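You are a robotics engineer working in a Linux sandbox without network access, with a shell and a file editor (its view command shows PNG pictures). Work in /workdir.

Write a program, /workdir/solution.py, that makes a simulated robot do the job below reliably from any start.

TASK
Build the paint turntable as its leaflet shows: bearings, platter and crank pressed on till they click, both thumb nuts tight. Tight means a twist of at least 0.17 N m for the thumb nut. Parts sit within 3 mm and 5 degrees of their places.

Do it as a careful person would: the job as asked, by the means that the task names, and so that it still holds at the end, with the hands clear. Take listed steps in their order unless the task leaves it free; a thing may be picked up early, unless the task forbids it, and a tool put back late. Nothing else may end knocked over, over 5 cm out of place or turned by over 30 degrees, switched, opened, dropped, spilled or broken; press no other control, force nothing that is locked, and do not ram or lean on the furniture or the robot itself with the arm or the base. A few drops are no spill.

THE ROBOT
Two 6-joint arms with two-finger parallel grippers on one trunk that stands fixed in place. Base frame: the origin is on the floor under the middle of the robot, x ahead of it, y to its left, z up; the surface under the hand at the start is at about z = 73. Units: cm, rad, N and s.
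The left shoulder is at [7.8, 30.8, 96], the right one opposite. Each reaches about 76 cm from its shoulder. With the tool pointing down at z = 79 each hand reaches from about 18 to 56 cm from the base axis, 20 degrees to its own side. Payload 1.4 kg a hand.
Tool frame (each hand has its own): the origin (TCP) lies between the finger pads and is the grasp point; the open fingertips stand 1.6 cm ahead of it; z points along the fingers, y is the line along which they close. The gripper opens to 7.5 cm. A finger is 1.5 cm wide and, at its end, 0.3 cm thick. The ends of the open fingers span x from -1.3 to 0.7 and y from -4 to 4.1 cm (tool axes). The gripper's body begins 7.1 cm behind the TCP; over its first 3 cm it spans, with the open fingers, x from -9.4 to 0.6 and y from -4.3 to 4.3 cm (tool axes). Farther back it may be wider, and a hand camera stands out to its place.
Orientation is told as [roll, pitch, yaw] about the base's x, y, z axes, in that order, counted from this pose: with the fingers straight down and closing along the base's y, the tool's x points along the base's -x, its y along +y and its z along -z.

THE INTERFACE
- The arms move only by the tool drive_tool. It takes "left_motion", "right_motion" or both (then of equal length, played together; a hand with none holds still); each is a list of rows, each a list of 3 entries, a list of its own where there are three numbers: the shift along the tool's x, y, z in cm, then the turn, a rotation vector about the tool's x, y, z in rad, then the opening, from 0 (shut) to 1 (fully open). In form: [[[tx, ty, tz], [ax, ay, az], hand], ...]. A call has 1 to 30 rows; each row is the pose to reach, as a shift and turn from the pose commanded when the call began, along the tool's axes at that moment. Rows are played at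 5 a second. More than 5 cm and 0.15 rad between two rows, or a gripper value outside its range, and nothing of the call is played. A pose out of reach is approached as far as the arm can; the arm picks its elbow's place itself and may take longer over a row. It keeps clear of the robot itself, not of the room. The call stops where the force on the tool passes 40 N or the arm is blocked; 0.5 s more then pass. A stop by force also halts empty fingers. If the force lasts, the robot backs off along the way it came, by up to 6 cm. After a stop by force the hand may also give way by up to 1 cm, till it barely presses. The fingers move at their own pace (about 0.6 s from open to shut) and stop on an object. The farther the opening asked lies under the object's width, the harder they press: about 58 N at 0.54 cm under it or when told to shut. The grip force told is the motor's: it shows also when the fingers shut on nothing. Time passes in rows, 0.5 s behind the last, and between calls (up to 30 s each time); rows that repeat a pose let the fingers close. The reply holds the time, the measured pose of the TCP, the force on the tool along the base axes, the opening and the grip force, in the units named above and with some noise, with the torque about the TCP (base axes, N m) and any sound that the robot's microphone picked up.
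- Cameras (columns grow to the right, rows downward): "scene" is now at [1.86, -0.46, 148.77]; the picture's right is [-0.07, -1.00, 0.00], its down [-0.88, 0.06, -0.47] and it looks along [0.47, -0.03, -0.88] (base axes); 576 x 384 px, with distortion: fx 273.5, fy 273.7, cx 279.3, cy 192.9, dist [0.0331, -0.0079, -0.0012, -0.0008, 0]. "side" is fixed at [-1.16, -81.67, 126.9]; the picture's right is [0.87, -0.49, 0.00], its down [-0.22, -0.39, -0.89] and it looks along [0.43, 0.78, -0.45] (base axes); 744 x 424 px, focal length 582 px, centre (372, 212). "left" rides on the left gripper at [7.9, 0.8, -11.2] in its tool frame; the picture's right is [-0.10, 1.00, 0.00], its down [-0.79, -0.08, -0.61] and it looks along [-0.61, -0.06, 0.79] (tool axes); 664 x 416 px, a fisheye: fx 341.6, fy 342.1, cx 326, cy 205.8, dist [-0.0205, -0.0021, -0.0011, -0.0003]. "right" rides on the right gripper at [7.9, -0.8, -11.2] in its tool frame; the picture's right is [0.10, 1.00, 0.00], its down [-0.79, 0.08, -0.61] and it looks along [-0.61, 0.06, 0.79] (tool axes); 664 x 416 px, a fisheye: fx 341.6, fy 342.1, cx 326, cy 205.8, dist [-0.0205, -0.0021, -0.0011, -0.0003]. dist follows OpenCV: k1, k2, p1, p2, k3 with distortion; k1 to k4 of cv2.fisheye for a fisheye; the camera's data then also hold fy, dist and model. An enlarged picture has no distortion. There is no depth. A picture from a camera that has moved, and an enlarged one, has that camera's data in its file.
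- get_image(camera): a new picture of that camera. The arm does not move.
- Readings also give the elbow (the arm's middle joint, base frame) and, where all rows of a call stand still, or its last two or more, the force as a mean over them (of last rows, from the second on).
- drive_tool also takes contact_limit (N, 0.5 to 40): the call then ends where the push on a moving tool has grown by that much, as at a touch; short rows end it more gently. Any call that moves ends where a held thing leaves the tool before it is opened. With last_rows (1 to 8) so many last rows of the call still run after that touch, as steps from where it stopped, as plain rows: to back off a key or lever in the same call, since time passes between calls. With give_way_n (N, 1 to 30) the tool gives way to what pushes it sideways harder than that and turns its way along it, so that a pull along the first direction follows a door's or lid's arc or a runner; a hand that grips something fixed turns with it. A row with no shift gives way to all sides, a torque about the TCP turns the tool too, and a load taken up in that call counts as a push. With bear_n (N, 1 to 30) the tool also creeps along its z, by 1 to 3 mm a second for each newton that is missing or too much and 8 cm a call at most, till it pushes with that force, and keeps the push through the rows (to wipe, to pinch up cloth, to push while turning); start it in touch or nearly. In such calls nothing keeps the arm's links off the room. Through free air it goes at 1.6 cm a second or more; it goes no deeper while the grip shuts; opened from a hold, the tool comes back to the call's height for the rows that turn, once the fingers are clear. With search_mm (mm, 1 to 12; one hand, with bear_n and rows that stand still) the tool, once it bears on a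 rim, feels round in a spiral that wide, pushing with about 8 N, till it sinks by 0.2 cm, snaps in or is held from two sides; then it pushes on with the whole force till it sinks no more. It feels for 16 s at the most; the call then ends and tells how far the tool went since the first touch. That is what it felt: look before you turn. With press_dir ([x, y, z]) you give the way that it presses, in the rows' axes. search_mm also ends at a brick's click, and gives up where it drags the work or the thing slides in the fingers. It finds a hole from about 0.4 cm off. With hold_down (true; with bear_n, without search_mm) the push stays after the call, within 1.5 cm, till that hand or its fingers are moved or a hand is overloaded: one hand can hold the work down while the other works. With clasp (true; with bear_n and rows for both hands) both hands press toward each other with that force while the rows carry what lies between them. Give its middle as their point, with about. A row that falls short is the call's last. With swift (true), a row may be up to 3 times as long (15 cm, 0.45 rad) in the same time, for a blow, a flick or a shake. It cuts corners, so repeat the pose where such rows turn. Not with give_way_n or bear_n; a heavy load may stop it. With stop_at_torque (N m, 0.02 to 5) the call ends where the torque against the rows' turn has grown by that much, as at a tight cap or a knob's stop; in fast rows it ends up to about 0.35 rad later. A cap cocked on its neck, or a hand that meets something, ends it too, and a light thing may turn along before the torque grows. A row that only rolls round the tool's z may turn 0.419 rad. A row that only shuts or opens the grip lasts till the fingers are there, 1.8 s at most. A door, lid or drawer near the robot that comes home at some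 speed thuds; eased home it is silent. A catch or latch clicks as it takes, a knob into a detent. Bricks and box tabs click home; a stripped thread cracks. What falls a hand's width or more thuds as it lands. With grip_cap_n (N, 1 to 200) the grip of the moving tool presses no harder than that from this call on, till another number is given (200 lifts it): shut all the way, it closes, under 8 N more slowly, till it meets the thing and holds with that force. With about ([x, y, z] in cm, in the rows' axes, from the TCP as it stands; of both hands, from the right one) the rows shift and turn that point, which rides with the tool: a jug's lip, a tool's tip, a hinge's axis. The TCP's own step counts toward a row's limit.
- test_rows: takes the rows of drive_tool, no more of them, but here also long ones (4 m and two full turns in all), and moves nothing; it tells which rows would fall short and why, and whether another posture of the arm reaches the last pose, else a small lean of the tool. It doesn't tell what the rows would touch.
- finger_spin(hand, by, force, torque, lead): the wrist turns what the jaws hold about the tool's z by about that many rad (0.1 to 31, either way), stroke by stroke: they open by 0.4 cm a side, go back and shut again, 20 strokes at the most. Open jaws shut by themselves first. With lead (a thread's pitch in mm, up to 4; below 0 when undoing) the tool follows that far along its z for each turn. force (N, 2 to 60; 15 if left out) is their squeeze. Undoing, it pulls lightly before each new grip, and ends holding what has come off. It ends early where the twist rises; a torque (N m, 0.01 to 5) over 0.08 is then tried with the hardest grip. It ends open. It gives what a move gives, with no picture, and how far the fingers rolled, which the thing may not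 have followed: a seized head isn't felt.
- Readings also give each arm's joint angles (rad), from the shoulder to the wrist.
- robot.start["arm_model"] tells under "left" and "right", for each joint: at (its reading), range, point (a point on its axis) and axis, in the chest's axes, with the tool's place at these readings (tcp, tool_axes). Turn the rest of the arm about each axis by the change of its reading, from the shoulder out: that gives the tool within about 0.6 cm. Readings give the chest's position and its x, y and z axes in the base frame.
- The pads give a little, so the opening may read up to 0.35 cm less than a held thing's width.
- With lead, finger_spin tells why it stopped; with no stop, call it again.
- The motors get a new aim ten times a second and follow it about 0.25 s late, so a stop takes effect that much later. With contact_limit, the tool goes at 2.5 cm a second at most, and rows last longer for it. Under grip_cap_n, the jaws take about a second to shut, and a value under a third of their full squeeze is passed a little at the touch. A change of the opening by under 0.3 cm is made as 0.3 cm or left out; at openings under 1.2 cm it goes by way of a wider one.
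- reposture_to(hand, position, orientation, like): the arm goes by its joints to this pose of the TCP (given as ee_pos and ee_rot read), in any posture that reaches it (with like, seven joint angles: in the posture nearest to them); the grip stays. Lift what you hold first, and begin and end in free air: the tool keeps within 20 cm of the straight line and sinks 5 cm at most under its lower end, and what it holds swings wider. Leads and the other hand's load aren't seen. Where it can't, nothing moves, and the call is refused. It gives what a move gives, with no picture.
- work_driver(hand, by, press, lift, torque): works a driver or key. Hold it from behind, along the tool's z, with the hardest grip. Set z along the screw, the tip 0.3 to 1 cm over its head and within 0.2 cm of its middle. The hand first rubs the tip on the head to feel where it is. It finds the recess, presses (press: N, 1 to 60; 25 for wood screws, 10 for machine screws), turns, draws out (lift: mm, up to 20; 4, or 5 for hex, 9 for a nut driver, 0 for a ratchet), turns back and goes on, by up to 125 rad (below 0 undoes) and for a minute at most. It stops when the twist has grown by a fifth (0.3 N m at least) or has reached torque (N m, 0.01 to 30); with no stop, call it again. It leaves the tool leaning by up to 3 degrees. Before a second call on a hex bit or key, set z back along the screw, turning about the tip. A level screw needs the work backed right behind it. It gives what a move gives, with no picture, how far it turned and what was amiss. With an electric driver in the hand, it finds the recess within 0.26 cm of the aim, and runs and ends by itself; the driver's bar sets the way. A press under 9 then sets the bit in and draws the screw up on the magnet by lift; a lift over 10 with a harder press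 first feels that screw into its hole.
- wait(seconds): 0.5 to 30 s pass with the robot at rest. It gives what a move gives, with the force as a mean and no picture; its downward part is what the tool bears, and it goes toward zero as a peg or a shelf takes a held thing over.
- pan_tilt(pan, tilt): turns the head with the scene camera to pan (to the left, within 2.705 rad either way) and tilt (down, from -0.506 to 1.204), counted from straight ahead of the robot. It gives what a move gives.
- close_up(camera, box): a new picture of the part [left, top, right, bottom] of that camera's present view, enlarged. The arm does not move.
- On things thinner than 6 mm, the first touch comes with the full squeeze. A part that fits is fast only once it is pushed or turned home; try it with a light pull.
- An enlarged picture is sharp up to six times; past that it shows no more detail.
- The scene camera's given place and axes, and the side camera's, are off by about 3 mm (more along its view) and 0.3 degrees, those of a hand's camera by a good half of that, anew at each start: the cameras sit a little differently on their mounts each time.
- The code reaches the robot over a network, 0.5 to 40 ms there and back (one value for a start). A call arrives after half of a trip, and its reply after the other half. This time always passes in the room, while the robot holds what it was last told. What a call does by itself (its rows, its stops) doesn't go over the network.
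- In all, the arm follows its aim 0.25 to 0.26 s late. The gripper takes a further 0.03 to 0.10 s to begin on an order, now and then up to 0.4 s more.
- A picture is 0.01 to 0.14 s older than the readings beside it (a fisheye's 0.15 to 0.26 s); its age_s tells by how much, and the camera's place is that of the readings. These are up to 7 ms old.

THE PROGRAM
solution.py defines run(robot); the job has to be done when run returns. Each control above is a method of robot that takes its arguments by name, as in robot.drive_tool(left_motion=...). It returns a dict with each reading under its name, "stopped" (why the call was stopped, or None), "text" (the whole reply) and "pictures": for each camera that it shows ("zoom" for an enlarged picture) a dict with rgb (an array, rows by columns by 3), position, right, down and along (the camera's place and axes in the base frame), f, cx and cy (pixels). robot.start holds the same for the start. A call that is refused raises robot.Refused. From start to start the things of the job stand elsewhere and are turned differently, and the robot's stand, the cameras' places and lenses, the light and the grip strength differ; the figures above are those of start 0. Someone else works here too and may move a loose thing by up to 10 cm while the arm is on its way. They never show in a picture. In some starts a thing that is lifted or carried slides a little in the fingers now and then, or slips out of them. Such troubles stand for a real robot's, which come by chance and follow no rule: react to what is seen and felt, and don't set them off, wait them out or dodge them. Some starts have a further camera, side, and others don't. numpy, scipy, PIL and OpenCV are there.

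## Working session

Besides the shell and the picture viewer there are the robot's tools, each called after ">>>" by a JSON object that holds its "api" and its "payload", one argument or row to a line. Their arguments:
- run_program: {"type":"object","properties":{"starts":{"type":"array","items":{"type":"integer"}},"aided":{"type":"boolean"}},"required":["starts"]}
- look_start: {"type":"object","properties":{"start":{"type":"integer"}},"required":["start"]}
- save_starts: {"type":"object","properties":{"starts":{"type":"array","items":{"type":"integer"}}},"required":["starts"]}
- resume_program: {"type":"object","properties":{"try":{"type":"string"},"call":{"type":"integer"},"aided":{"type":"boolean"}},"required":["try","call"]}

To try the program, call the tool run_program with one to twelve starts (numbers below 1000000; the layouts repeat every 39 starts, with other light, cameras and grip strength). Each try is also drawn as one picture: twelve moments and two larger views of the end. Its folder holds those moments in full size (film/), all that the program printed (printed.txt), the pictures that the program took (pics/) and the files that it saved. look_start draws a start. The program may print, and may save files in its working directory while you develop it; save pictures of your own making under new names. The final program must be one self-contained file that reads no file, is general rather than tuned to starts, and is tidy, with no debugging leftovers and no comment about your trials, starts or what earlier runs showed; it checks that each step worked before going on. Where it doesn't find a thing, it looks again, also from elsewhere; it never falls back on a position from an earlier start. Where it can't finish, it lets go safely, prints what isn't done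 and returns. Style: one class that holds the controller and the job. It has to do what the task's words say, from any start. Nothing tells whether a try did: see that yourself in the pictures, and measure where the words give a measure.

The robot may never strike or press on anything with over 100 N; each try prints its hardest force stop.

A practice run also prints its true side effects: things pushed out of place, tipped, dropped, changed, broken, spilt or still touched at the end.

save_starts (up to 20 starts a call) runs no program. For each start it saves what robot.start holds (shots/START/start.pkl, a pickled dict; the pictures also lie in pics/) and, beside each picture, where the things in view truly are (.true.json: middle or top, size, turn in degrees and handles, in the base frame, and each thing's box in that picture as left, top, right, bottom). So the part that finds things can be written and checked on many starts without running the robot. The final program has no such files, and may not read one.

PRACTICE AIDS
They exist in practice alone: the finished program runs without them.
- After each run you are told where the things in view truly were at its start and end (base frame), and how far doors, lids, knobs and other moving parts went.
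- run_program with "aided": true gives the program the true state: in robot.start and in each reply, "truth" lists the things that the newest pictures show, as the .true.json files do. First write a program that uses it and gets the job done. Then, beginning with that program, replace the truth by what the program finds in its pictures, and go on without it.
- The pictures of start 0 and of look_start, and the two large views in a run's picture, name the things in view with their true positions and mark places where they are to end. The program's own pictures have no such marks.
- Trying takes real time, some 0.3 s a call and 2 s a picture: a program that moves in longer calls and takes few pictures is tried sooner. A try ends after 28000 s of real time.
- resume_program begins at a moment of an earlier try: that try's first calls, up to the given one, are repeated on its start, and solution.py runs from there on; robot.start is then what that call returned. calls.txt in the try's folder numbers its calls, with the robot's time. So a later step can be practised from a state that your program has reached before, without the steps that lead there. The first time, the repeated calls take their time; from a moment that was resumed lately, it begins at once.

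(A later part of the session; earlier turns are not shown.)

```bash
cd /workdir && cat src/55_looking* src/60_handling*
```

```text
    # ------------------------------------------------------------ looking

    def look(self, arm, point, radius):
        """An enlarged picture from the hand's camera of what lies within radius of a point."""
        self.settle(arm)
        lens, camera = self.lenses[arm.name], self.tool_of(arm) @ arm.mount
        ray = apply(inv(camera), point)
        middle = [lens['cx'], lens['cy']] + lens['f'] * np.arctan2(norm(ray[:2]), ray[2]) * ray[:2] / norm(ray[:2])
        size = np.array(lens['rgb'].shape[1::-1])
        half = int(np.clip(lens['f'] * np.arctan2(radius, norm(ray)), 56, 195))
        middle = np.clip(middle, half, size - half).astype(int)
        reply = self.robot.close_up(camera=arm.name, box=[int(edge) for edge in (*(middle - half), *(middle + half))])
        self.clicked |= 'snap' in reply['text']
        return make_view(reply['pictures']['zoom'], camera)

    def own_fingers(self, arm):
        return [(self.tool_of(arm), fingers(arm.width) + PALM[:1])]

    def fitted(self, *kinds):
        return [part for part in self.parts if part.seat is not None and part.kind in (kinds or KIT)]

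    def loose(self, *kinds):
        return [part for part in self.parts if part.seat is None and part.kind in (kinds or KIT)]

    def assembly(self, gears=(), without=None):
        """The patches of the base and of what is fitted to it, each with what may hide it; of the gears only these."""
        covered = self.fitted(COVER)
        shown = [(part, each) for part in self.fitted(BEARING, SLEEVE, NUT) + list(gears) for each in part.kind.patches[:2]]
        if covered:
            shown += [(covered[0], COVER.patches[0])] + [(gear, SHAFT_ENDS[GEARS.index(gear.kind)]) for gear in self.fitted(*GEARS)]
        areas = [(part, [apply(part.seat, piece) for piece in each.pieces], each.tone) for part, each in shown if part is not without]
        areas += [(None, each.pieces, each.tone) for each in BASE.patches[:2]]
        for x, post in zip(STUDS, POSTS):
            sleeved = any(sleeve.seat[0, 3] == x for sleeve in self.fitted(SLEEVE))
            areas.append((POSTS, [np.maximum(post, [-np.inf, -np.inf, 2.8 if covered else 2 * sleeved])], ANY))
        solids = [(part, apply(part.seat, piece)) for part in self.fitted() for piece in part.kind.bulk]
        solids += [(POSTS, post) for post in POSTS]
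        return [patch(pieces, tone, [solid for part, solid in solids if part is not owner
                                     and solid[:, 2].max() > np.vstack(pieces)[:, 2].min() + (0.1 if owner is None else 0.9)])
                for owner, pieces, tone in areas]

    def set_base(self, place):
        self.base.place = level(place)
        self.base.place[2, 3] = TABLE + 1.6
        for part in self.fitted():
            part.place = self.base.place @ part.seat

    def scene_view(self, pan, tilt):
        """A sharp picture of the table from the head, with both arms out of the way."""
        self.park(self.arms)
        self.take_readings(self.robot.pan_tilt(pan=pan, tilt=tilt))
        x, y = int(self.lenses['scene']['cx']), int(self.lenses['scene']['cy'])
        boxes = [[x + left, y + top, x + left + 150, y + top + 100] for top in (-97, -3) for left in (-210, -75, 60)]
        return mosaic([self.robot.close_up(camera='scene', box=box)['pictures']['zoom'] for box in boxes])

    def missing(self):
        """The parts of the kit whose places are not known."""
        wanted = list(KIT)
        for part in [self.base] * bool(self.base) + self.parts:
            wanted.remove(part.kind)
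        return wanted

    def collect(self, view, tones, on_base=False):
        """Adds the missing parts that a view shows on the table, or on the base as well."""
        work = [part for part in [self.base, *self.fitted()] if part]
        known = solids_of(self.loose() + (self.fitted(*self.missing()) if on_base else work))
        ground = raised(np.zeros(GRID_SHAPE), self.fixtures + solids_of(work) * on_base)
        for part in find_kit(view, tones, self.missing(), known, ground, 0 if self.fixtures else 1.2):
            if part.kind is BASE:
                self.base = part
                self.set_base(part.place)
            else:
                self.parts.append(part)

    def survey(self, head=HEAD_POSES[0]):
        """Finds the base, the loose parts and the clutter anew."""
        view = self.scene_view(*head)
        tones = against_table(view)
        if self.base:
            turns = [self.base.place @ spin(turn) for turn in np.arange(-10, 11) * 3 * DEG]
            match = fit(view, turns, self.assembly(), 11, [1, 1, 0.1, 0.003, 0.003, 0.04])
            if match.score > BASE.least and norm(apply(match.place, PLATE[0]) - apply(self.base.place, PLATE[0]), axis=1).max() > 1.2:
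                self.set_base(match.place)
        self.parts = self.fitted()
        self.collect(view, tones)
        if not self.base:
            raise Setback('the base is not in sight')
        self.clutter, self.bare = clutter_map(view, tones, solids_of([self.base, *self.parts]))

    def view_from_above(self, arm, centre, swing=0.0, tip=0.0):
        """Takes the hand's camera to where it overlooks a point. Returns whether the arm can do that."""
        bearing, ray = np.arctan2(*(centre - arm.points[0])[1::-1]), np.array([-np.sin(0.35), 0, np.cos(0.35)])
        choices = np.array([(distance, tilt, share) for distance in (25, 29, 34, 40, 48)
                            for tilt in np.arange(6) * 0.15 for share in (1, 0.6, 0.3)])
        tools = np.array([tool_pose(centre, bearing + swing * share, tilt) @ pose(-arm.mount[:3, 3] - distance * ray)
                          for distance, tilt, share in choices])
        angles, room = solve_joints(arm, tools, offset=arm.offset)
        distances, heights = gaps(self.obstacles(), tools, hand_points(7.5))
        costs = choices[:, 0] / 10 + 2 * np.abs(choices[:, 1] - tip) - 2 * choices[:, 2]
        costs[(room < 0.1) | (heights.min(1) < 8.5) | (distances.min(1) < 3)] = np.inf
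        if np.isfinite(costs.min()):
            self.travel(arm, angles[costs.argmin()], 7.5)
        return np.isfinite(costs.min())

    def calibrate(self, arm):
        """Finds the camera's seat from the fingers, and the joints' offsets from several views of the base."""
        prior, seen = self.base.place, []
        for swing, tip in ((0, 0), (-0.8, 0.15), (0, 0.55), (0.8, 0.15)):
            if not self.view_from_above(arm, prior[:3, 3], swing, tip):
                continue
            if not seen:
                view, tool = self.look(arm, self.tool_of(arm)[:3, 3], 5.5), self.tool_of(arm)
                match = fit(view, [tool], [patch(fingers(arm.width), DARK)], 0.6, [0.2, 0.2, 0.2, 0.003, 0.003, 0.003])
                if match.score > 0.35:
                    arm.mount = inv(match.place) @ tool @ arm.mount
            view = self.look(arm, prior[:3, 3], 14)
            turns = (0,) if seen else (0, -0.05, 0.05, -0.1, 0.1)
            match = fit(view, [self.base.place @ spin(turn) for turn in turns], self.assembly(), 4,
                        [2, 2, 2, 0.06, 0.06, 0.06], self.own_fingers(arm))
            if match.score > 0.4:
                seen.append((arm.read.copy(), inv(self.tool_of(arm)) @ match.place))
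                arm.offset, place = joint_offsets(arm, seen, prior)
                self.set_base(place)
        if len(seen) < 2:
            raise Setback(f'the {arm.name} camera does not find the base')
        arm.origin += prior[:3, 3] - place[:3, 3]
        self.set_base(pose(prior[:3, 3] - place[:3, 3]) @ place)

    # ------------------------------------------------------------ choosing grips

    def nearly_seated(self, step):
        """The lowest pose in which the hand has to have room around a step's part."""
        return lifted(self.base.place @ step.seat, 0.9 if step.kind is BEARING else 0.3)

    def seating_costs(self, step, arm, grips, obstacles):
        """For each grip, the cost of the best way to hold the part at its seat."""
        kind, goal = step.kind, self.nearly_seated(step)
        if kind is COVER:
            return rate(arm, goal @ inv(grips), kind.hold.width + 1, obstacles)[0]
        holds = np.array([spin(turn) @ grip_pose(kind, kind.hold.places[0], (kind.hold.headings or [0])[0], tilt)
                          for tilt in TILTS for turn in np.arange(24) * 15 * DEG])
        costs = rate(arm, goal @ holds, kind.hold.width + 1, obstacles)[0].reshape(len(TILTS), -1).min(1)
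        return costs[np.abs(upright_tilt(grips)[:, None] - TILTS).argmin(1)]

    def plan(self, part, step=None):
        """The cheapest arm and grip that take a part straight to a step's seat, or else to a spot on the table."""
        best, obstacles = SimpleNamespace(part=part, cost=np.inf), self.obstacles(part)
        options = standing_grips(part) + ([] if step else lying_grips(part))
        for width in {width for _, width in options}:
            tools = np.array([tool for tool, each in options if each == width])
            grips, tools = inv(tools) @ part.place, off_table(tools, opening_for(width))
            for arm in self.arms:
                costs, angles = rate(arm, tools, opening_for(width), obstacles)
                costs += 0.3 * norm(angles - arm.read, axis=1) + (part.kind is COVER) * np.abs(carried(inv(grips), PAD[None])[:, 0, 0])
                if not step:
                    leans = least_lean(grips)
                    costs += np.where(leans < part.kind.hold.settles, 10 * leans, 16 + 10 * leans * (lean(part.place) > 160 * DEG))
                    costs += (np.arccos(-tools[:, 2, 2]) / 0.6) ** 2
                elif np.isfinite(costs.min()):
                    costs += self.seating_costs(step, arm, grips, obstacles) + (upright_tilt(grips) / 0.3) ** 2
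                k = costs.argmin()
                if costs[k] < best.cost:
                    best = SimpleNamespace(part=part, cost=costs[k], arm=arm, tool=tools[k], width=width)
        return best

    # ------------------------------------------------------------ picking up and putting down

    def see_part(self, arm, part, reach):
        """Measures a loose part with the hand's camera."""
        kind, middle = part.kind, apply(part.place, part.kind.middle)
        view = self.look(arm, middle, norm(np.ptp(kind.corners, axis=0)) / 2 + reach)
        guesses = [part.place]
        if kind in GEARS and reach > 1:
            guesses += [part.place @ spin(kind.period * share) for share in (1 / 3, 2 / 3)]
        free = kind in GEARS + [CRANK] or lean(part.place) > 0.1
        spread = [0.7, 0.7, 0.5, 0.1, 0.1, 0.1] if free else [0.7, 0.7, 0.2, 0.02, 0.02, 0.1]
        nearer = [other for other in self.loose() if other is not part and norm(other.place[:3, 3] - middle) < 8
                  and (apply(other.place, other.kind.middle) - middle) @ (view.camera[:3, 3] - middle) > 0]
        blockers = self.own_fingers(arm) + solids_of(nearer)
        match = fit(view, guesses, kind.patches, reach, spread, blockers)
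        if match.score < 0.4 and reach > 1 and kind is not COVER:
            floor = apply(part.place, kind.corners)[:, 2].min()
            for turns in attitudes(kind, 0):
                guesses = [resting(view, kind, turn, middle, floor) for turn in turns]
                other = fit(view, guesses, kind.patches, reach, [0.7, 0.7, 0.5, 0.1, 0.1, 0.1], blockers)
                match = other if other.score > max(match.score + 0.08, 0.38) else match
        if match.score < (0.22 if kind is COVER else 0.3):
            raise Setback(f'the {kind.name} is not where it was')
        part.place = match.place

    def see_grip(self, arm, view, slack):
        """Measures how the held part sits in the hand; slack, about 1 for a fresh grip, is how much of a slide to expect."""
        tool, kind = self.tool_of(arm), arm.held.kind
        spread = np.array([0.3, 0.1, 0.3, 0.005, 0.05, 0.01] if kind is COVER else [0.3, 0.3, 0.3, 0.06, 0.06, 0.08])
        match = fit(view, [tool @ arm.grip], kind.patches, 0.4 + 0.6 * slack, slack * spread, self.own_fingers(arm))
        if match.score < 0.8 * arm.clarity:
            guesses = [tool @ pose(PAD, (0, turn, 0)) @ pose(-PAD) @ arm.grip for turn in (0, -0.15, 0.15, -0.3, 0.3)]
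            slid = fit(view, guesses, kind.patches, 1.3, 1.5 * spread, self.own_fingers(arm))
            match = slid if slid.score > match.score + 0.04 else match
        if match.score < (0.15 if kind is COVER else 0.2):
            raise Setback(f'the {kind.name} is not seen in the hand')
        arm.grip, arm.clarity = inv(tool) @ match.place, match.score

    def check_hold(self, arm):
        if abs(arm.width - arm.span) > 0.45:
            raise Setback(f'the {arm.held.kind.name} is not in the fingers')

    def pick(self, plan):
        """Takes a part as planned, corrected by what the hand's camera shows on the way.

        Returns False, with the hand empty, if the part turns out to lie another way and needs a new plan.
        """
        arm, part, kind, opening = plan.arm, plan.part, plan.part.kind, opening_for(plan.width)
        planned = part.place
        self.hover(arm, plan.tool, HOVER, opening=opening)
        for reach, height in ((2.5, 1.6), (0.6, 0)):
            self.see_part(arm, part, reach)
            change = inv(planned) @ part.place
            if height and (norm(twist(change)[3:]) if kind.hold.headings else lean(change)) > 14 * DEG:
                return False
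            tool = off_table(moved_with(kind, plan.tool, planned, part.place), opening)[0]
            if norm((tool - self.tool_of(arm))[:2, 3]) > 0.5:
                self.glide(arm, pose((*(tool - self.tool_of(arm))[:2, 3], 0)) @ self.tool_of(arm))
            self.glide(arm, lifted(tool, height), 5)
        miss = apply(tool, PAD) - apply(self.tool_of(arm), PAD)
        if norm(miss[:2]) > 0.12 or miss[2] < -0.1:
            self.nudge(arm, PAD, apply(tool, PAD), tolerance=0.08)
            miss = apply(tool, PAD) - apply(self.tool_of(arm), PAD)
            if miss[2] < -0.1:
                self.lower(arm, -miss[2])
        self.relax(arm, 0, 3)
        if abs(arm.width - plan.width) > 0.45:
            self.relax(arm, opening, 3)
            raise Setback(f'the fingers miss the {kind.name}')
        if kind is COVER and not self.fixtures:
            self.fixtures.append((part.place, COVER_REST))
        arm.held, arm.span, arm.clarity = part, plan.width, 0.5
        arm.grip = squared(kind, inv(self.tool_of(arm)) @ part.place, apply(inv(planned) @ plan.tool, PAD))
        self.rise(arm)
        self.check_hold(arm)
        middle = apply(self.tool_of(arm) @ arm.grip, kind.middle)
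        self.see_grip(arm, self.look(arm, middle, norm(np.ptp(kind.corners, axis=0)) / 2 + 0.4), 1)
        return True

    def let_go(self, arm):
        self.relax(arm)
        self.relax(arm, arm.width + 1, 2)
        part, arm.held = arm.held, None
        part.place = self.tool_of(arm) @ arm.grip

    def put_down_poses(self, arm, away):
        """Tool poses that set the held part on free spots, and their costs; away rules out the spot that it came from.

        It is set upright if the grip allows that, on its side if it was upside down, and else as it lay.
        """
        part, kind, tool, heights = arm.held, arm.held.kind, self.tool_of(arm), self.heights()
        taken = raised(np.maximum(heights, ~self.bare), solids_of([part]) * away)
        room = cv2.distanceTransform((taken == 0).astype(np.uint8), cv2.DIST_L2, 5) * CELL
        spots = GRID[::10, ::10][((room > 2.8) & (np.abs(GRID - [41, -5]) < [20, 40]).all(2))[::10, ::10]]
        spots = spots[np.argsort(norm(spots - (tool + self.base.place)[:2, 3] / 2, axis=1))[:70]]
        tilts = np.unique(np.clip(upright_tilt(arm.grip) / DEG, [-8, -20, -26, -34, -44], [24, 36, 43, 50, 58])) * DEG
        turns = [tool_pose((0, 0, 0), 0, tilt) for tilt in tilts] + [pose(turn=twist(part.place @ inv(arm.grip))[3:])]
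        leans = np.array([lean(turn @ arm.grip) for turn in turns])
        tipping = np.where(leans < kind.hold.settles + 2 * DEG, 12 * leans,
                           20 + 40 * np.abs(leans - (88 * DEG if lean(part.place) > 160 * DEG else lean(part.place))))
        turns = np.array([spin(yaw) @ turn for turn in turns for yaw in np.arange(18) * 20 * DEG])
        tools = np.tile(turns, (len(spots), 1, 1, 1))
        tools[..., :2, 3] = spots[:, None] - (turns @ arm.grip @ pose(kind.middle))[:, :2, 3]
        tools[..., 2, 3] = [TABLE - apply(turn @ arm.grip, kind.corners)[:, 2].min() for turn in turns]
        clear = off_table(tools, arm.span + 1)
        around = room[cell_of(carried(clear, apply(arm.grip, skin(kind.bulk, 1.5))))].min(1)
        costs = (10 * (clear[:, 2, 3] - tools[..., 2, 3].ravel()) + np.tile(np.repeat(tipping, 18), len(spots))
                 + 8 * np.exp(-around / 1.5) + 0.1 * norm(clear[:, :2, 3] - tool[:2, 3], axis=1))
        chosen = (around > 1) & (costs < 36)
        return clear[chosen], costs[chosen] + rate(arm, clear[chosen], arm.span + 1, widened(heights))[0]

    def plan_put_down(self, arm, step):
        """The tool's pose that sets the held part down where it is handy for a step, if there is one."""
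        kind, tried, best = arm.held.kind, [], (np.inf, None)
        tools, costs = self.put_down_poses(arm, step is None)
        for k in np.argsort(costs):
            if costs[k] > best[0] - 3 or len(tried) > 30 or np.isinf(costs[k]):
                break
            part = SimpleNamespace(kind=kind, place=tools[k] @ arm.grip)
            if not overturned(part):
                part.place = pose((*part.place[:2, 3], TABLE)) @ spin(heading(inv(swung(part.place)) @ part.place))
            marks = apply(part.place, [[6 * (kind in (COVER, CRANK)), 0, 0], [0, 0, 6]])
            if all(norm(marks - others, axis=1).max() > 5 for others in tried):
                tried.append(marks)
                onward = self.plan(part, None if overturned(part) else step).cost if step else 0
                best = min(best, (costs[k] + min(onward, 100), k))
        if best[1] is None:
            raise Setback(f'there is no room for the {kind.name}')
        return tools[best[1]]

    def put_down(self, arm, step=None):
        tool = self.plan_put_down(arm, step)
        self.hover(arm, tool, 4)
        self.glide(arm, lifted(tool, 0.5), 5)
        self.lower(arm, (self.tool_of(arm) - tool)[2, 3] + 0.2, 1)
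        self.let_go(arm)
        self.relax(arm, opening_for(arm.span) + 0.6, 2)
        self.rise(arm, speed=6)

    # ------------------------------------------------------------ getting hold of the next part

    def set_aside(self, parts, step=None):
        """Sets the handiest of these parts down on a free spot, or first a neighbour that leaves no room for the hand.

        Returns the kind of part that was moved, if any.
        """
        plan = min((self.plan(part) for part in parts), key=lambda plan: plan.cost)
        if plan.cost > CROWDED:
            others = [self.plan(other) for other in self.loose()
                      if other is not plan.part and norm((other.place - plan.part.place)[:2, 3]) < 7]
            others = [other for other in others if other.cost < CROWDED]
            if others:
                plan, step = min(others, key=lambda other: norm((other.part.place - plan.part.place)[:2, 3])), None
        if plan.cost > 2 * CROWDED:
            raise Setback(f'the {plan.part.kind.name} is out of reach')
        if not self.pick(plan):
            return None
        self.put_down(plan.arm, step)
        self.survey()
        return plan.part.kind

    def search(self, kind):
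        """Looks for a part from above with the hands' cameras, and then under the parts that could hide it."""
        for x, y in ((36, -22), (58, -22), (58, 12), (36, 12)):
            arm = self.arms[y > 0]
            if not self.loose(kind) and self.view_from_above(arm, np.array([x, y, TABLE])):
                view = self.look(arm, [x, y, TABLE], 30)
                for on_base in (False, True):
                    self.collect(view, against_table(view), on_base)
        moved = []
        while not self.loose(kind):
            parts = [part for part in self.loose(*GEARS, PLATTER)
                     if part.kind not in moved and self.clutter[cell_of(part.place[:3, 3])] == 0]
            if not parts or len(moved) > 6:
                raise Setback(f'no {kind.name} is in sight')
            moved.append(self.set_aside([part for part in parts if part.kind in GEARS] or parts))

    def fetch(self, step):
        """Takes a part for a step in a grip that reaches its seat, and returns the arm that has it."""
        for attempt in range(7):
            if not self.loose(step.kind):
                self.search(step.kind)
            plan = min((self.plan(part, step) for part in self.loose(step.kind)), key=lambda plan: plan.cost)
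            if plan.cost > 30 or step.kind is PLATTER and not attempt and lean(plan.tool) < 152 * DEG:
                self.set_aside(self.loose(step.kind), step)
            elif self.pick(plan):
                return plan.arm
        raise Setback(f'no grip takes the {step.kind.name} to its place')
```

```bash
cd /workdir && cat src/65_placing* src/70_fitting* src/75_nuts* src/80_job* src/90_run*
```

```text
    # ------------------------------------------------------------ putting in place

    def see_base(self, arm, view, guess, reach, spread, without=None):
        """Measures the base, and how the gears on it are turned."""
        tool = self.tool_of(arm)
        blockers = self.own_fingers(arm) + ([(tool @ arm.grip, arm.held.kind.bulk)] if arm.held else [])
        match, gears = fit(view, [guess], self.assembly((), without), reach, spread, blockers), []
        for gear in [] if self.fitted(COVER) else self.fitted(*GEARS):
            if gear is without or norm(gear.place[:2, 3] - tool[:2, 3]) > 9:
                continue
            turns = [match.place @ gear.seat @ spin(gear.kind.period * share) for share in (0, 0.25, 0.5, 0.75)]
            teeth = fit(view, turns, gear.kind.patches, 0.4, [0.2, 0.2, 0.05, 0.01, 0.01, 0.1], blockers)
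            if teeth.score > 0.3 and teeth.count > 50:
                gear.seat = pose(gear.seat[:3, 3]) @ spin(heading(inv(match.place) @ teeth.place))
                gears.append(gear)
        if gears:
            match = fit(view, [match.place], self.assembly(gears, without), 0.4, spread, blockers)
        if match.score < 0.19:
            raise Setback('the base is not where it was')
        self.set_base(match.place)
        return match.place

    def look_at_work(self, arm):
        return self.look(arm, apply(self.tool_of(arm), PAD + [1.5, 0, 1]), 12 if arm.held and arm.held.kind is COVER else 7.5)

    def observe(self, arm, base, roughly=False):
        """Measures the held part and the base in one picture. Returns the base's pose and the part's pose on it."""
        self.check_hold(arm)
        view = self.look_at_work(arm)
        self.see_grip(arm, view, 0.6 if roughly else 0.2)
        reach, spread = (1.5, [0.5, 0.5, 0.3, 0.01, 0.01, 0.02]) if roughly else (0.5, [0.12, 0.12, 0.1, 0.005, 0.005, 0.005])
        base = self.see_base(arm, view, base, reach, spread)
        return base, inv(base) @ self.tool_of(arm) @ arm.grip

    def carry_to(self, arm, step):
        """Brings the held part over its seat, turned as suits the arm and its camera best."""
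        kind = step.kind
        turns = [0] if kind is COVER else np.arange(36) * 10 * DEG
        holds = np.array([spin(turn) @ inv(arm.grip) for turn in turns])
        tools = self.nearly_seated(step) @ holds
        costs, angles = rate(arm, tools, kind.hold.width + 1, self.obstacles())
        over = self.base.place @ pose((step.seat[0, 3], 0, step.entry + 2.3)) @ holds
        costs[solve_joints(arm, over, angles, arm.offset)[1] < 0.03] = np.inf
        if kind in KEYED:
            costs += 0.5 * np.minimum(np.max([np.roll(costs, k) for k in range(-3, 4)], 0), 60)
        k = np.argmin(costs + 0.2 * norm(angles - arm.read, axis=1) + 1.5 * (tools[:, :3, 1] @ self.base.place[:3, 1]) ** 2)
        if np.isinf(costs[k]):
            raise Setback(f'the {kind.name} does not reach its place in this grip')
        self.travel(arm, solve_joints(arm, over[k], angles[k], arm.offset)[0][0])

    def come_beside(self, arm, step):
        """Sets a held gear down beside its neighbour with a tooth facing a gap, so that they can mesh sideways."""
        kind, base = step.kind, self.base.place
        neighbour, = self.fitted(GEARS[GEARS.index(kind) - 1])
        beside = np.array([step.seat[0, 3] + 0.55, 0, step.entry + 0.18])
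        for attempt in range(5):
            base, local = self.observe(arm, base, attempt == 0)
            turn = wrap((0.5 - heading(neighbour.seat) / neighbour.kind.period) * kind.period - heading(local), kind.period)
            if (np.abs(local[:3, 3] - beside) < [0.3, 0.15, 0.15]).all() and abs(turn) < 0.06:
                return
            if local[2, 3] > 1.4:
                self.glide(arm, base @ pose(beside + 0.7 * UP) @ spin(heading(local) + turn) @ inv(arm.grip), 4)
            self.glide(arm, base @ pose(beside) @ spin(heading(local) + turn) @ inv(arm.grip), 3, free=False)

    def line_up(self, arm, step):
        """Sets the held part just over the mouth of its seat, by the camera. Returns what was seen there last."""
        kind, base = step.kind, self.base.place
        gap = 0.12 if kind in GEARS[1:] else 0.55 if kind is COVER else 0.35
        for attempt in range(8):
            base, local = self.observe(arm, base, attempt == 0 and kind not in GEARS[1:])
            now, turn = base @ local, wrap(-heading(local)) if kind is COVER else None
            mouth = base @ pose((step.seat[0, 3], 0, step.entry)) @ spin(heading(local) + (turn or 0))
            arc = self.speeds_of(arm, now[:3, 3])[:3, 1]
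            arc /= arc[2]
            above = now[2, 3] - mouth[2, 3]
            miss, turn_miss = norm(mouth[:3, 3] + above * arc - now[:3, 3]), 9 * abs(turn or 0)
            if above < -0.1 and miss < 0.25 and kind in GEARS[1:]:
                break
            if abs(above - gap - 0.1) > 0.3 or miss > 0.45 or turn_miss > 0.3 or lean(local) > (0.02 if kind is COVER else 0.04):
                self.glide(arm, pose(gap * arc) @ mouth @ inv(arm.grip), 4)
                turn = turn and wrap(heading(mouth) - heading(self.tool_of(arm) @ arm.grip))
            elif max(miss, turn_miss) < 0.05 + 0.008 * attempt:
                break
            self.nudge(arm, arm.grip[:3, 3], mouth[:3, 3], turn, 9)
        return base, inv(base) @ self.tool_of(arm) @ arm.grip

    def sink(self, arm, base, step, height, turn=None):
        """Takes the held part to a height on its seat's axis, and to a heading if one is given."""
        if turn is None:
            turn = 0 if step.kind is COVER else heading(inv(base) @ self.tool_of(arm) @ arm.grip)
        self.glide(arm, base @ pose((step.seat[0, 3], 0, height)) @ spin(turn) @ inv(arm.grip), 3, free=False)

    def wiggle(self, arm):
        """Circles the wrist ever wider while the held part bears on a rim, till it drops."""
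        top, centre, turns = self.tool_of(arm)[2, 3], arm.aim, np.arange(10) * np.pi / 4
        for radius in (1.4, 2.0, 2.7, 3.4, 4.2):
            self.play(arm, [centre + np.r_[0, 0, 0, np.cos(turn), np.sin(turn), 0] * radius * DEG for turn in turns] + [centre])
            if self.tool_of(arm)[2, 3] < top - 0.2:
                return

    def twist_in(self, arm, base, step, local):
        """Turns a socket to and fro, as far as the hand has room, while it bears on its hexagon, till it drops."""
        turns = heading(local) + 12 * DEG * np.arange(-4, 5)
        tools = np.array([base @ pose((step.seat[0, 3], 0, step.entry - 0.5)) @ spin(turn) @ inv(arm.grip) for turn in turns])
        costs, angles = rate(arm, tools, arm.width, self.obstacles())
        free = (costs < CROWDED) & (np.abs(angles - arm.read).max(1) < 1.2)
        for k in (5, 6, 7, 8, 4, 3, 2, 1, 0):
            if free[min(k, 4):max(k, 4) + 1].all():
                self.sink(arm, base, step, step.entry - 0.9, turns[k])
                if (inv(base) @ self.tool_of(arm) @ arm.grip)[2, 3] < step.entry - 0.6:
                    return

    def enter(self, arm, step):
        """Starts the held part on its seat. Returns the base's pose."""
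        keyed = step.kind in KEYED
        for attempt in range(5):
            if keyed or not attempt:
                self.carry_to(arm, step)
            if step.kind in GEARS[1:]:
                self.come_beside(arm, step)
            base, local = self.line_up(arm, step)
            self.lower(arm, max(local[2, 3] - step.entry + 0.1, 0), 1.0)
            for stalled in (False, True):
                if stalled:
                    self.twist_in(arm, base, step, local) if keyed else self.wiggle(arm)
                self.sink(arm, base, step, step.entry - 0.75 - 0.15 * keyed)
                base, local = self.observe(arm, base)
                if self.clicked or local[2, 3] < step.entry - 0.35 - 0.15 * keyed:
                    return base
            self.rise(arm, 1.2 + keyed, 4)
        raise Setback(f'the {step.kind.name} does not go on')

    def push(self, arm, point, force):
        """Presses down through a point of the tool for a moment, and eases off again within the same call."""
        light, firm = (self.pushing(arm, apply(self.tool_of(arm), point), each) for each in (2, force))
        rows = self.paced(arm, [firm], 15)
        self.play(arm, rows + [firm] * 2 + list(np.linspace(firm, light, len(rows) + 1)[1:]) + [light])

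    def push_home(self, arm, point, forces):
        """Presses harder and harder until something clicks."""
        for force in forces:
            if not self.clicked:
                self.push(arm, point, force)
        self.relax(arm)

    def leave(self, arm, step):
        """Lets go of the held part on its seat."""
        kind, part = step.kind, arm.held
        self.let_go(arm)
        turn = 0 if kind is COVER else heading(inv(self.base.place) @ part.place)
        step.part, part.seat = part, lifted(step.seat, 0.55 * (kind is NUT)) @ spin(turn)
        self.set_base(self.base.place)

    def place(self, arm, step):
        """Puts the held part on its seat, and checks it there unless it has clicked."""
        if step.kind is BEARING:
            self.carry_to(arm, step)
            self.lower(arm, self.line_up(arm, step)[1][2, 3] + 0.2, 1)
        else:
            base = self.enter(arm, step)
            if step.kind in KEYED:
                self.push_home(arm, arm.grip[:3, 3], (14, 21, 28))
            elif step.kind is not NUT:
                self.sink(arm, base, step, step.seat[2, 3] - 0.1)
        self.leave(arm, step)
        self.rise(arm, 2.5)
        if not self.clicked:
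            self.inspect(arm, step)

    def see_seat(self, arm, step):
        """Measures a part that was put in place. Returns the base's pose, and the part's pose on it if it is seen."""
        kind, part = step.kind, step.part
        view = self.look(arm, apply(part.place, kind.middle), 12 if kind is COVER else 7.5)
        base = self.see_base(arm, view, self.base.place, 0.8, [0.3, 0.3, 0.2, 0.01, 0.01, 0.03], part)
        turns = (0, kind.period / 3, -kind.period / 3) if kind in GEARS else (0, 0.3, -0.3) if kind is CRANK else (0,)
        match = fit(view, [base @ part.seat @ spin(turn) for turn in turns], kind.patches, 0.5,
                    [0.03, 0.03, 0.4, 0.03, 0.03, 0.1 if len(turns) > 1 else 0.01], self.own_fingers(arm))
        return base, inv(base) @ match.place if match.score > (0.17 if kind is COVER else 0.25) else None

    def inspect(self, arm, step):
        """Checks that a part sits at its place, and returns the base's pose."""
        step.doubted = True
        base, local = self.see_seat(arm, step)
        if sits(step, local):
            height, turn = (local - step.seat)[2, 3] * (step.kind is NUT), heading(local) * (step.kind is not COVER)
            step.part.seat = lifted(step.seat, height) @ spin(turn)
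        elif step.turns < THREADED:
            raise Setback(f'the {step.kind.name} does not sit at its place')
        step.doubted = False
        return base

    def second_opinion(self, step):
        """Looks from above at a part that failed its check, and takes it for loose if it fails again."""
        part = step.part
        for arm in sorted(self.arms, key=lambda arm: norm(arm.points[0] - part.place[:3, 3])):
            if step.doubted and self.view_from_above(arm, part.place[:3, 3]):
                base, local = self.see_seat(arm, step)
                step.doubted = False
                if not sits(step, local) and step.turns < THREADED:
                    step.part, step.turns, part.seat = None, 0.0, None
                    if local is None:
                        self.survey()
                    else:
                        part.place = base @ local

    def reach_over(self, part, top):
        """Brings the hand that suits best over a fitted part, with the fingertips toward this height on it."""
        holds = np.array([tool_pose((0, 0, top + 0.6), turn, tilt) @ pose((0, 0, -1.6))
                          for tilt in TILTS[2:] for turn in np.arange(24) * 15 * DEG])
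        tools, obstacles, options = part.place @ holds, self.obstacles(), []
        for arm in self.arms:
            costs, angles = rate(arm, tools, 1.6, obstacles)
            costs += (np.arccos(-tools[:, 2, 2]) / 0.3) ** 2 + 1.5 * norm(angles - arm.read, axis=1)
            options.append((costs.min(), arm, tools[costs.argmin()], angles[costs.argmin()]))
        cost, arm, tool, angles = min(options, key=lambda option: option[0])
        if np.isinf(cost):
            raise Setback(f'the {part.kind.name} is out of reach')
        self.hover(arm, tool, 0.8, angles, 1.6)
        return arm, tool

    def press(self, step):
        """Presses a part that lies on its seat till it clicks, with a fingertip on either side of its middle."""
        part = step.part
        top = part.kind.pieces[0][:, 2].max() + 0.1
        arm, tool = self.reach_over(part, top)
        tip = np.array([np.clip(0.04 - 12 * tool[2, 0], -0.52, 0.6), 0, 1.6])
        for _ in range(3):
            point = apply(self.inspect(arm, step) @ part.seat, [0, 0, top])
            arc = self.speeds_of(arm, point)[:3, 1]
            self.glide(arm, pose(point + 0.35 * arc / arc[2] - apply(tool, tip)) @ tool, 4)
            self.nudge(arm, tip, point, tolerance=0.06)
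            self.lower(arm, (apply(self.tool_of(arm), tip) - point)[2] + 0.05, 3)
            self.push_home(arm, tip, (14, 21, 27, 32))
            self.rise(arm, 1.4)
            if self.clicked:
                return
        raise Setback(f'the {part.kind.name} does not click')

    # ------------------------------------------------------------ the thumb nuts

    def plan_strokes(self, step):
        """The arm and the grips, in clockwise order, with which a nut is turned best."""
        obstacles, best = self.obstacles(step.part), SimpleNamespace(cost=np.inf)
        for arm in self.arms:
            for tilt in TILTS[2:]:
                holds = np.array([lifted(grip_pose(NUT, 0, -k * STROKE_STEP, tilt), 0.22) for k in range(48)])
                costs, angles = rate(arm, self.base.place @ step.seat @ holds, STROKE_OPENING, obstacles)
                for count in (21, 17, 13, 9, 7, 5):
                    runs = (np.arange(48)[:, None] + np.arange(count)) % 48
                    totals = costs[runs].max(1) + 60 / count + (tilt / 0.25) ** 2 + 2 * np.abs(angles[runs, 5].mean(1))
                    totals[np.abs(np.diff(angles[runs], axis=1)).max((1, 2)) > 0.4] = np.inf
                    k = totals.argmin()
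                    if totals[k] + self.parked(arm) < best.cost:
                        best = SimpleNamespace(arm=arm, cost=totals[k] + self.parked(arm), holds=holds[runs[k]], angles=angles[runs[k]])
        if np.isinf(best.cost):
            raise Setback('the thumb nut is out of reach')
        return best

    def stroke(self, arm, path, opening, squeeze, force=0.0, speed=14):
        """Shuts or opens the fingers and then turns the hand along a path while it bears down with a force."""
        jacobians = forward(arm, path + arm.offset)[1]
        way = np.sign(np.gradient(path, axis=0)) * (np.ptp(path, axis=0) > 0.15 * DEG)
        aims = path + arm.sag + way * arm.friction - force * jacobians[:, 2] / STIFFNESS
        self.play(arm, [arm.aim] + self.paced(arm, aims, speed), opening, squeeze)

    def twist_on(self, arm, point):
        """The torque in N m that the hand reads against a clockwise turn about the vertical through a point."""
        lever = (self.tool_of(arm)[:3, 3] - point) / 100
        return (self.reply[arm.name + '_wrist_torque'] + np.cross(lever, self.reply[arm.name + '_wrist_force']))[2]

    def firm_stroke(self, arm, step, path, centre):
        """Turns a nut bit by bit, bearing down to keep the base still, and notes the twist beyond the idle reading."""
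        force = min(13, 7 * DEG / np.abs(self.speeds_of(arm, centre)[2] / STIFFNESS).max())
        while len(path) > 1 and not tight(step.twists):
            count = 1 if max(step.twists[-4:], default=0) > 0.12 else 3
            self.stroke(arm, path[:count + 1], 0, FULL_GRIP, force, 6)
            step.twists.append(self.twist_on(arm, centre) - np.median(step.idle or [0.14]))
            path = path[count:]
        self.relax(arm)

    def screw_down(self, step):
        """Runs a nut down with light strokes, in which the pads would slip, and tightens it with firm ones."""
        plan = self.plan_strokes(step)
        arm, part, sweep = plan.arm, step.part, (len(plan.holds) - 1) * STROKE_STEP / (2 * np.pi)
        self.hover(arm, self.base.place @ step.seat @ plan.holds[0], 2.5, plan.angles[0], STROKE_OPENING)
        for _ in range(int(10 / sweep)):
            nut = self.inspect(arm, step) @ pose(part.seat[:3, 3])
            path, back = (solve_joints(arm, lifted(nut, height) @ plan.holds, plan.angles, arm.offset)[0] for height in (0, 0.8))
            self.glide(arm, nut @ plan.holds[0], 4)
            if step.turns < 6.5 and not step.twists and (part.seat - step.seat)[2, 3] > 0.18:
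                self.stroke(arm, path, 0, 8, 2)
                step.idle.append(self.twist_on(arm, nut[:3, 3]))
            else:
                self.firm_stroke(arm, step, path, nut[:3, 3])
            step.turns += sweep
            if tight(step.twists):
                part.seat = step.seat
                self.relax(arm, STROKE_OPENING, 2)
                self.rise(arm, 2.5)
                return
            self.stroke(arm, np.vstack([arm.read, back[::-1]]), STROKE_OPENING, 8)
        raise Setback('the thumb nut does not get tight')

    # ------------------------------------------------------------ the job

    def prepare(self):
        self.survey()
        for arm in self.arms[::-1]:
            self.calibrate(arm)

    def carry_out(self, step):
        if step.doubted:
            self.second_opinion(step)
        if not step.part:
            self.place(self.fetch(step), step)
        if step.kind is NUT and not tight(step.twists):
            self.screw_down(step)
        if step.kind in CLICKING and not self.clicked:
            self.press(step)
        for arm in self.arms:
            if not self.parked(arm):
                self.rise(arm, 3)

    def free_hands(self):
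        """Lifts the hands off whatever they touch, and sets down what they still hold."""
        for arm in self.arms:
            if self.parked(arm):
                continue
            if arm.held and self.clicked:
                self.leave(arm, self.step)
            self.relax(arm, 0 if arm.held else arm.width + 1, 3)
            if arm.width < 0.3:
                arm.held = None
            lowest = apply(self.tool_of(arm), hand_points(arm.width))[:, 2].min()
            if lowest < TABLE + 8:
                self.rise(arm, min(TABLE + 9 - lowest, HOVER), 5)
            self.anchor(arm)
            if arm.held:
                self.put_down(arm)

    def persist(self, action, *arguments):
        """Carries out an action; after a setback it frees the hands, looks afresh and tries again."""
        for attempt, head in enumerate(HEAD_POSES):
            try:
                if attempt:
                    self.free_hands()
                    self.survey(head)
                action(*arguments)
                return True
            except (Setback, self.robot.Refused) as reason:
                print(f'Setback: {reason}.')
        return False

    def build(self):
        if self.persist(self.prepare):
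            for step in self.steps:
                self.step, self.clicked = step, False
                step.done = self.persist(self.carry_out, step)
                if not step.done:
                    break
        for _ in range(3):
            try:
                if not all(step.done for step in self.steps):
                    self.free_hands()
                self.park(self.arms)
                break
            except (Setback, self.robot.Refused) as reason:
                print(f'Setback: {reason}.')
        undone = [step.kind.name for step in self.steps if not step.done]
        print('Not done: ' + ', '.join(undone) + '.' if undone else 'The turntable is built.')


def run(robot):
    Builder(robot).build()
```

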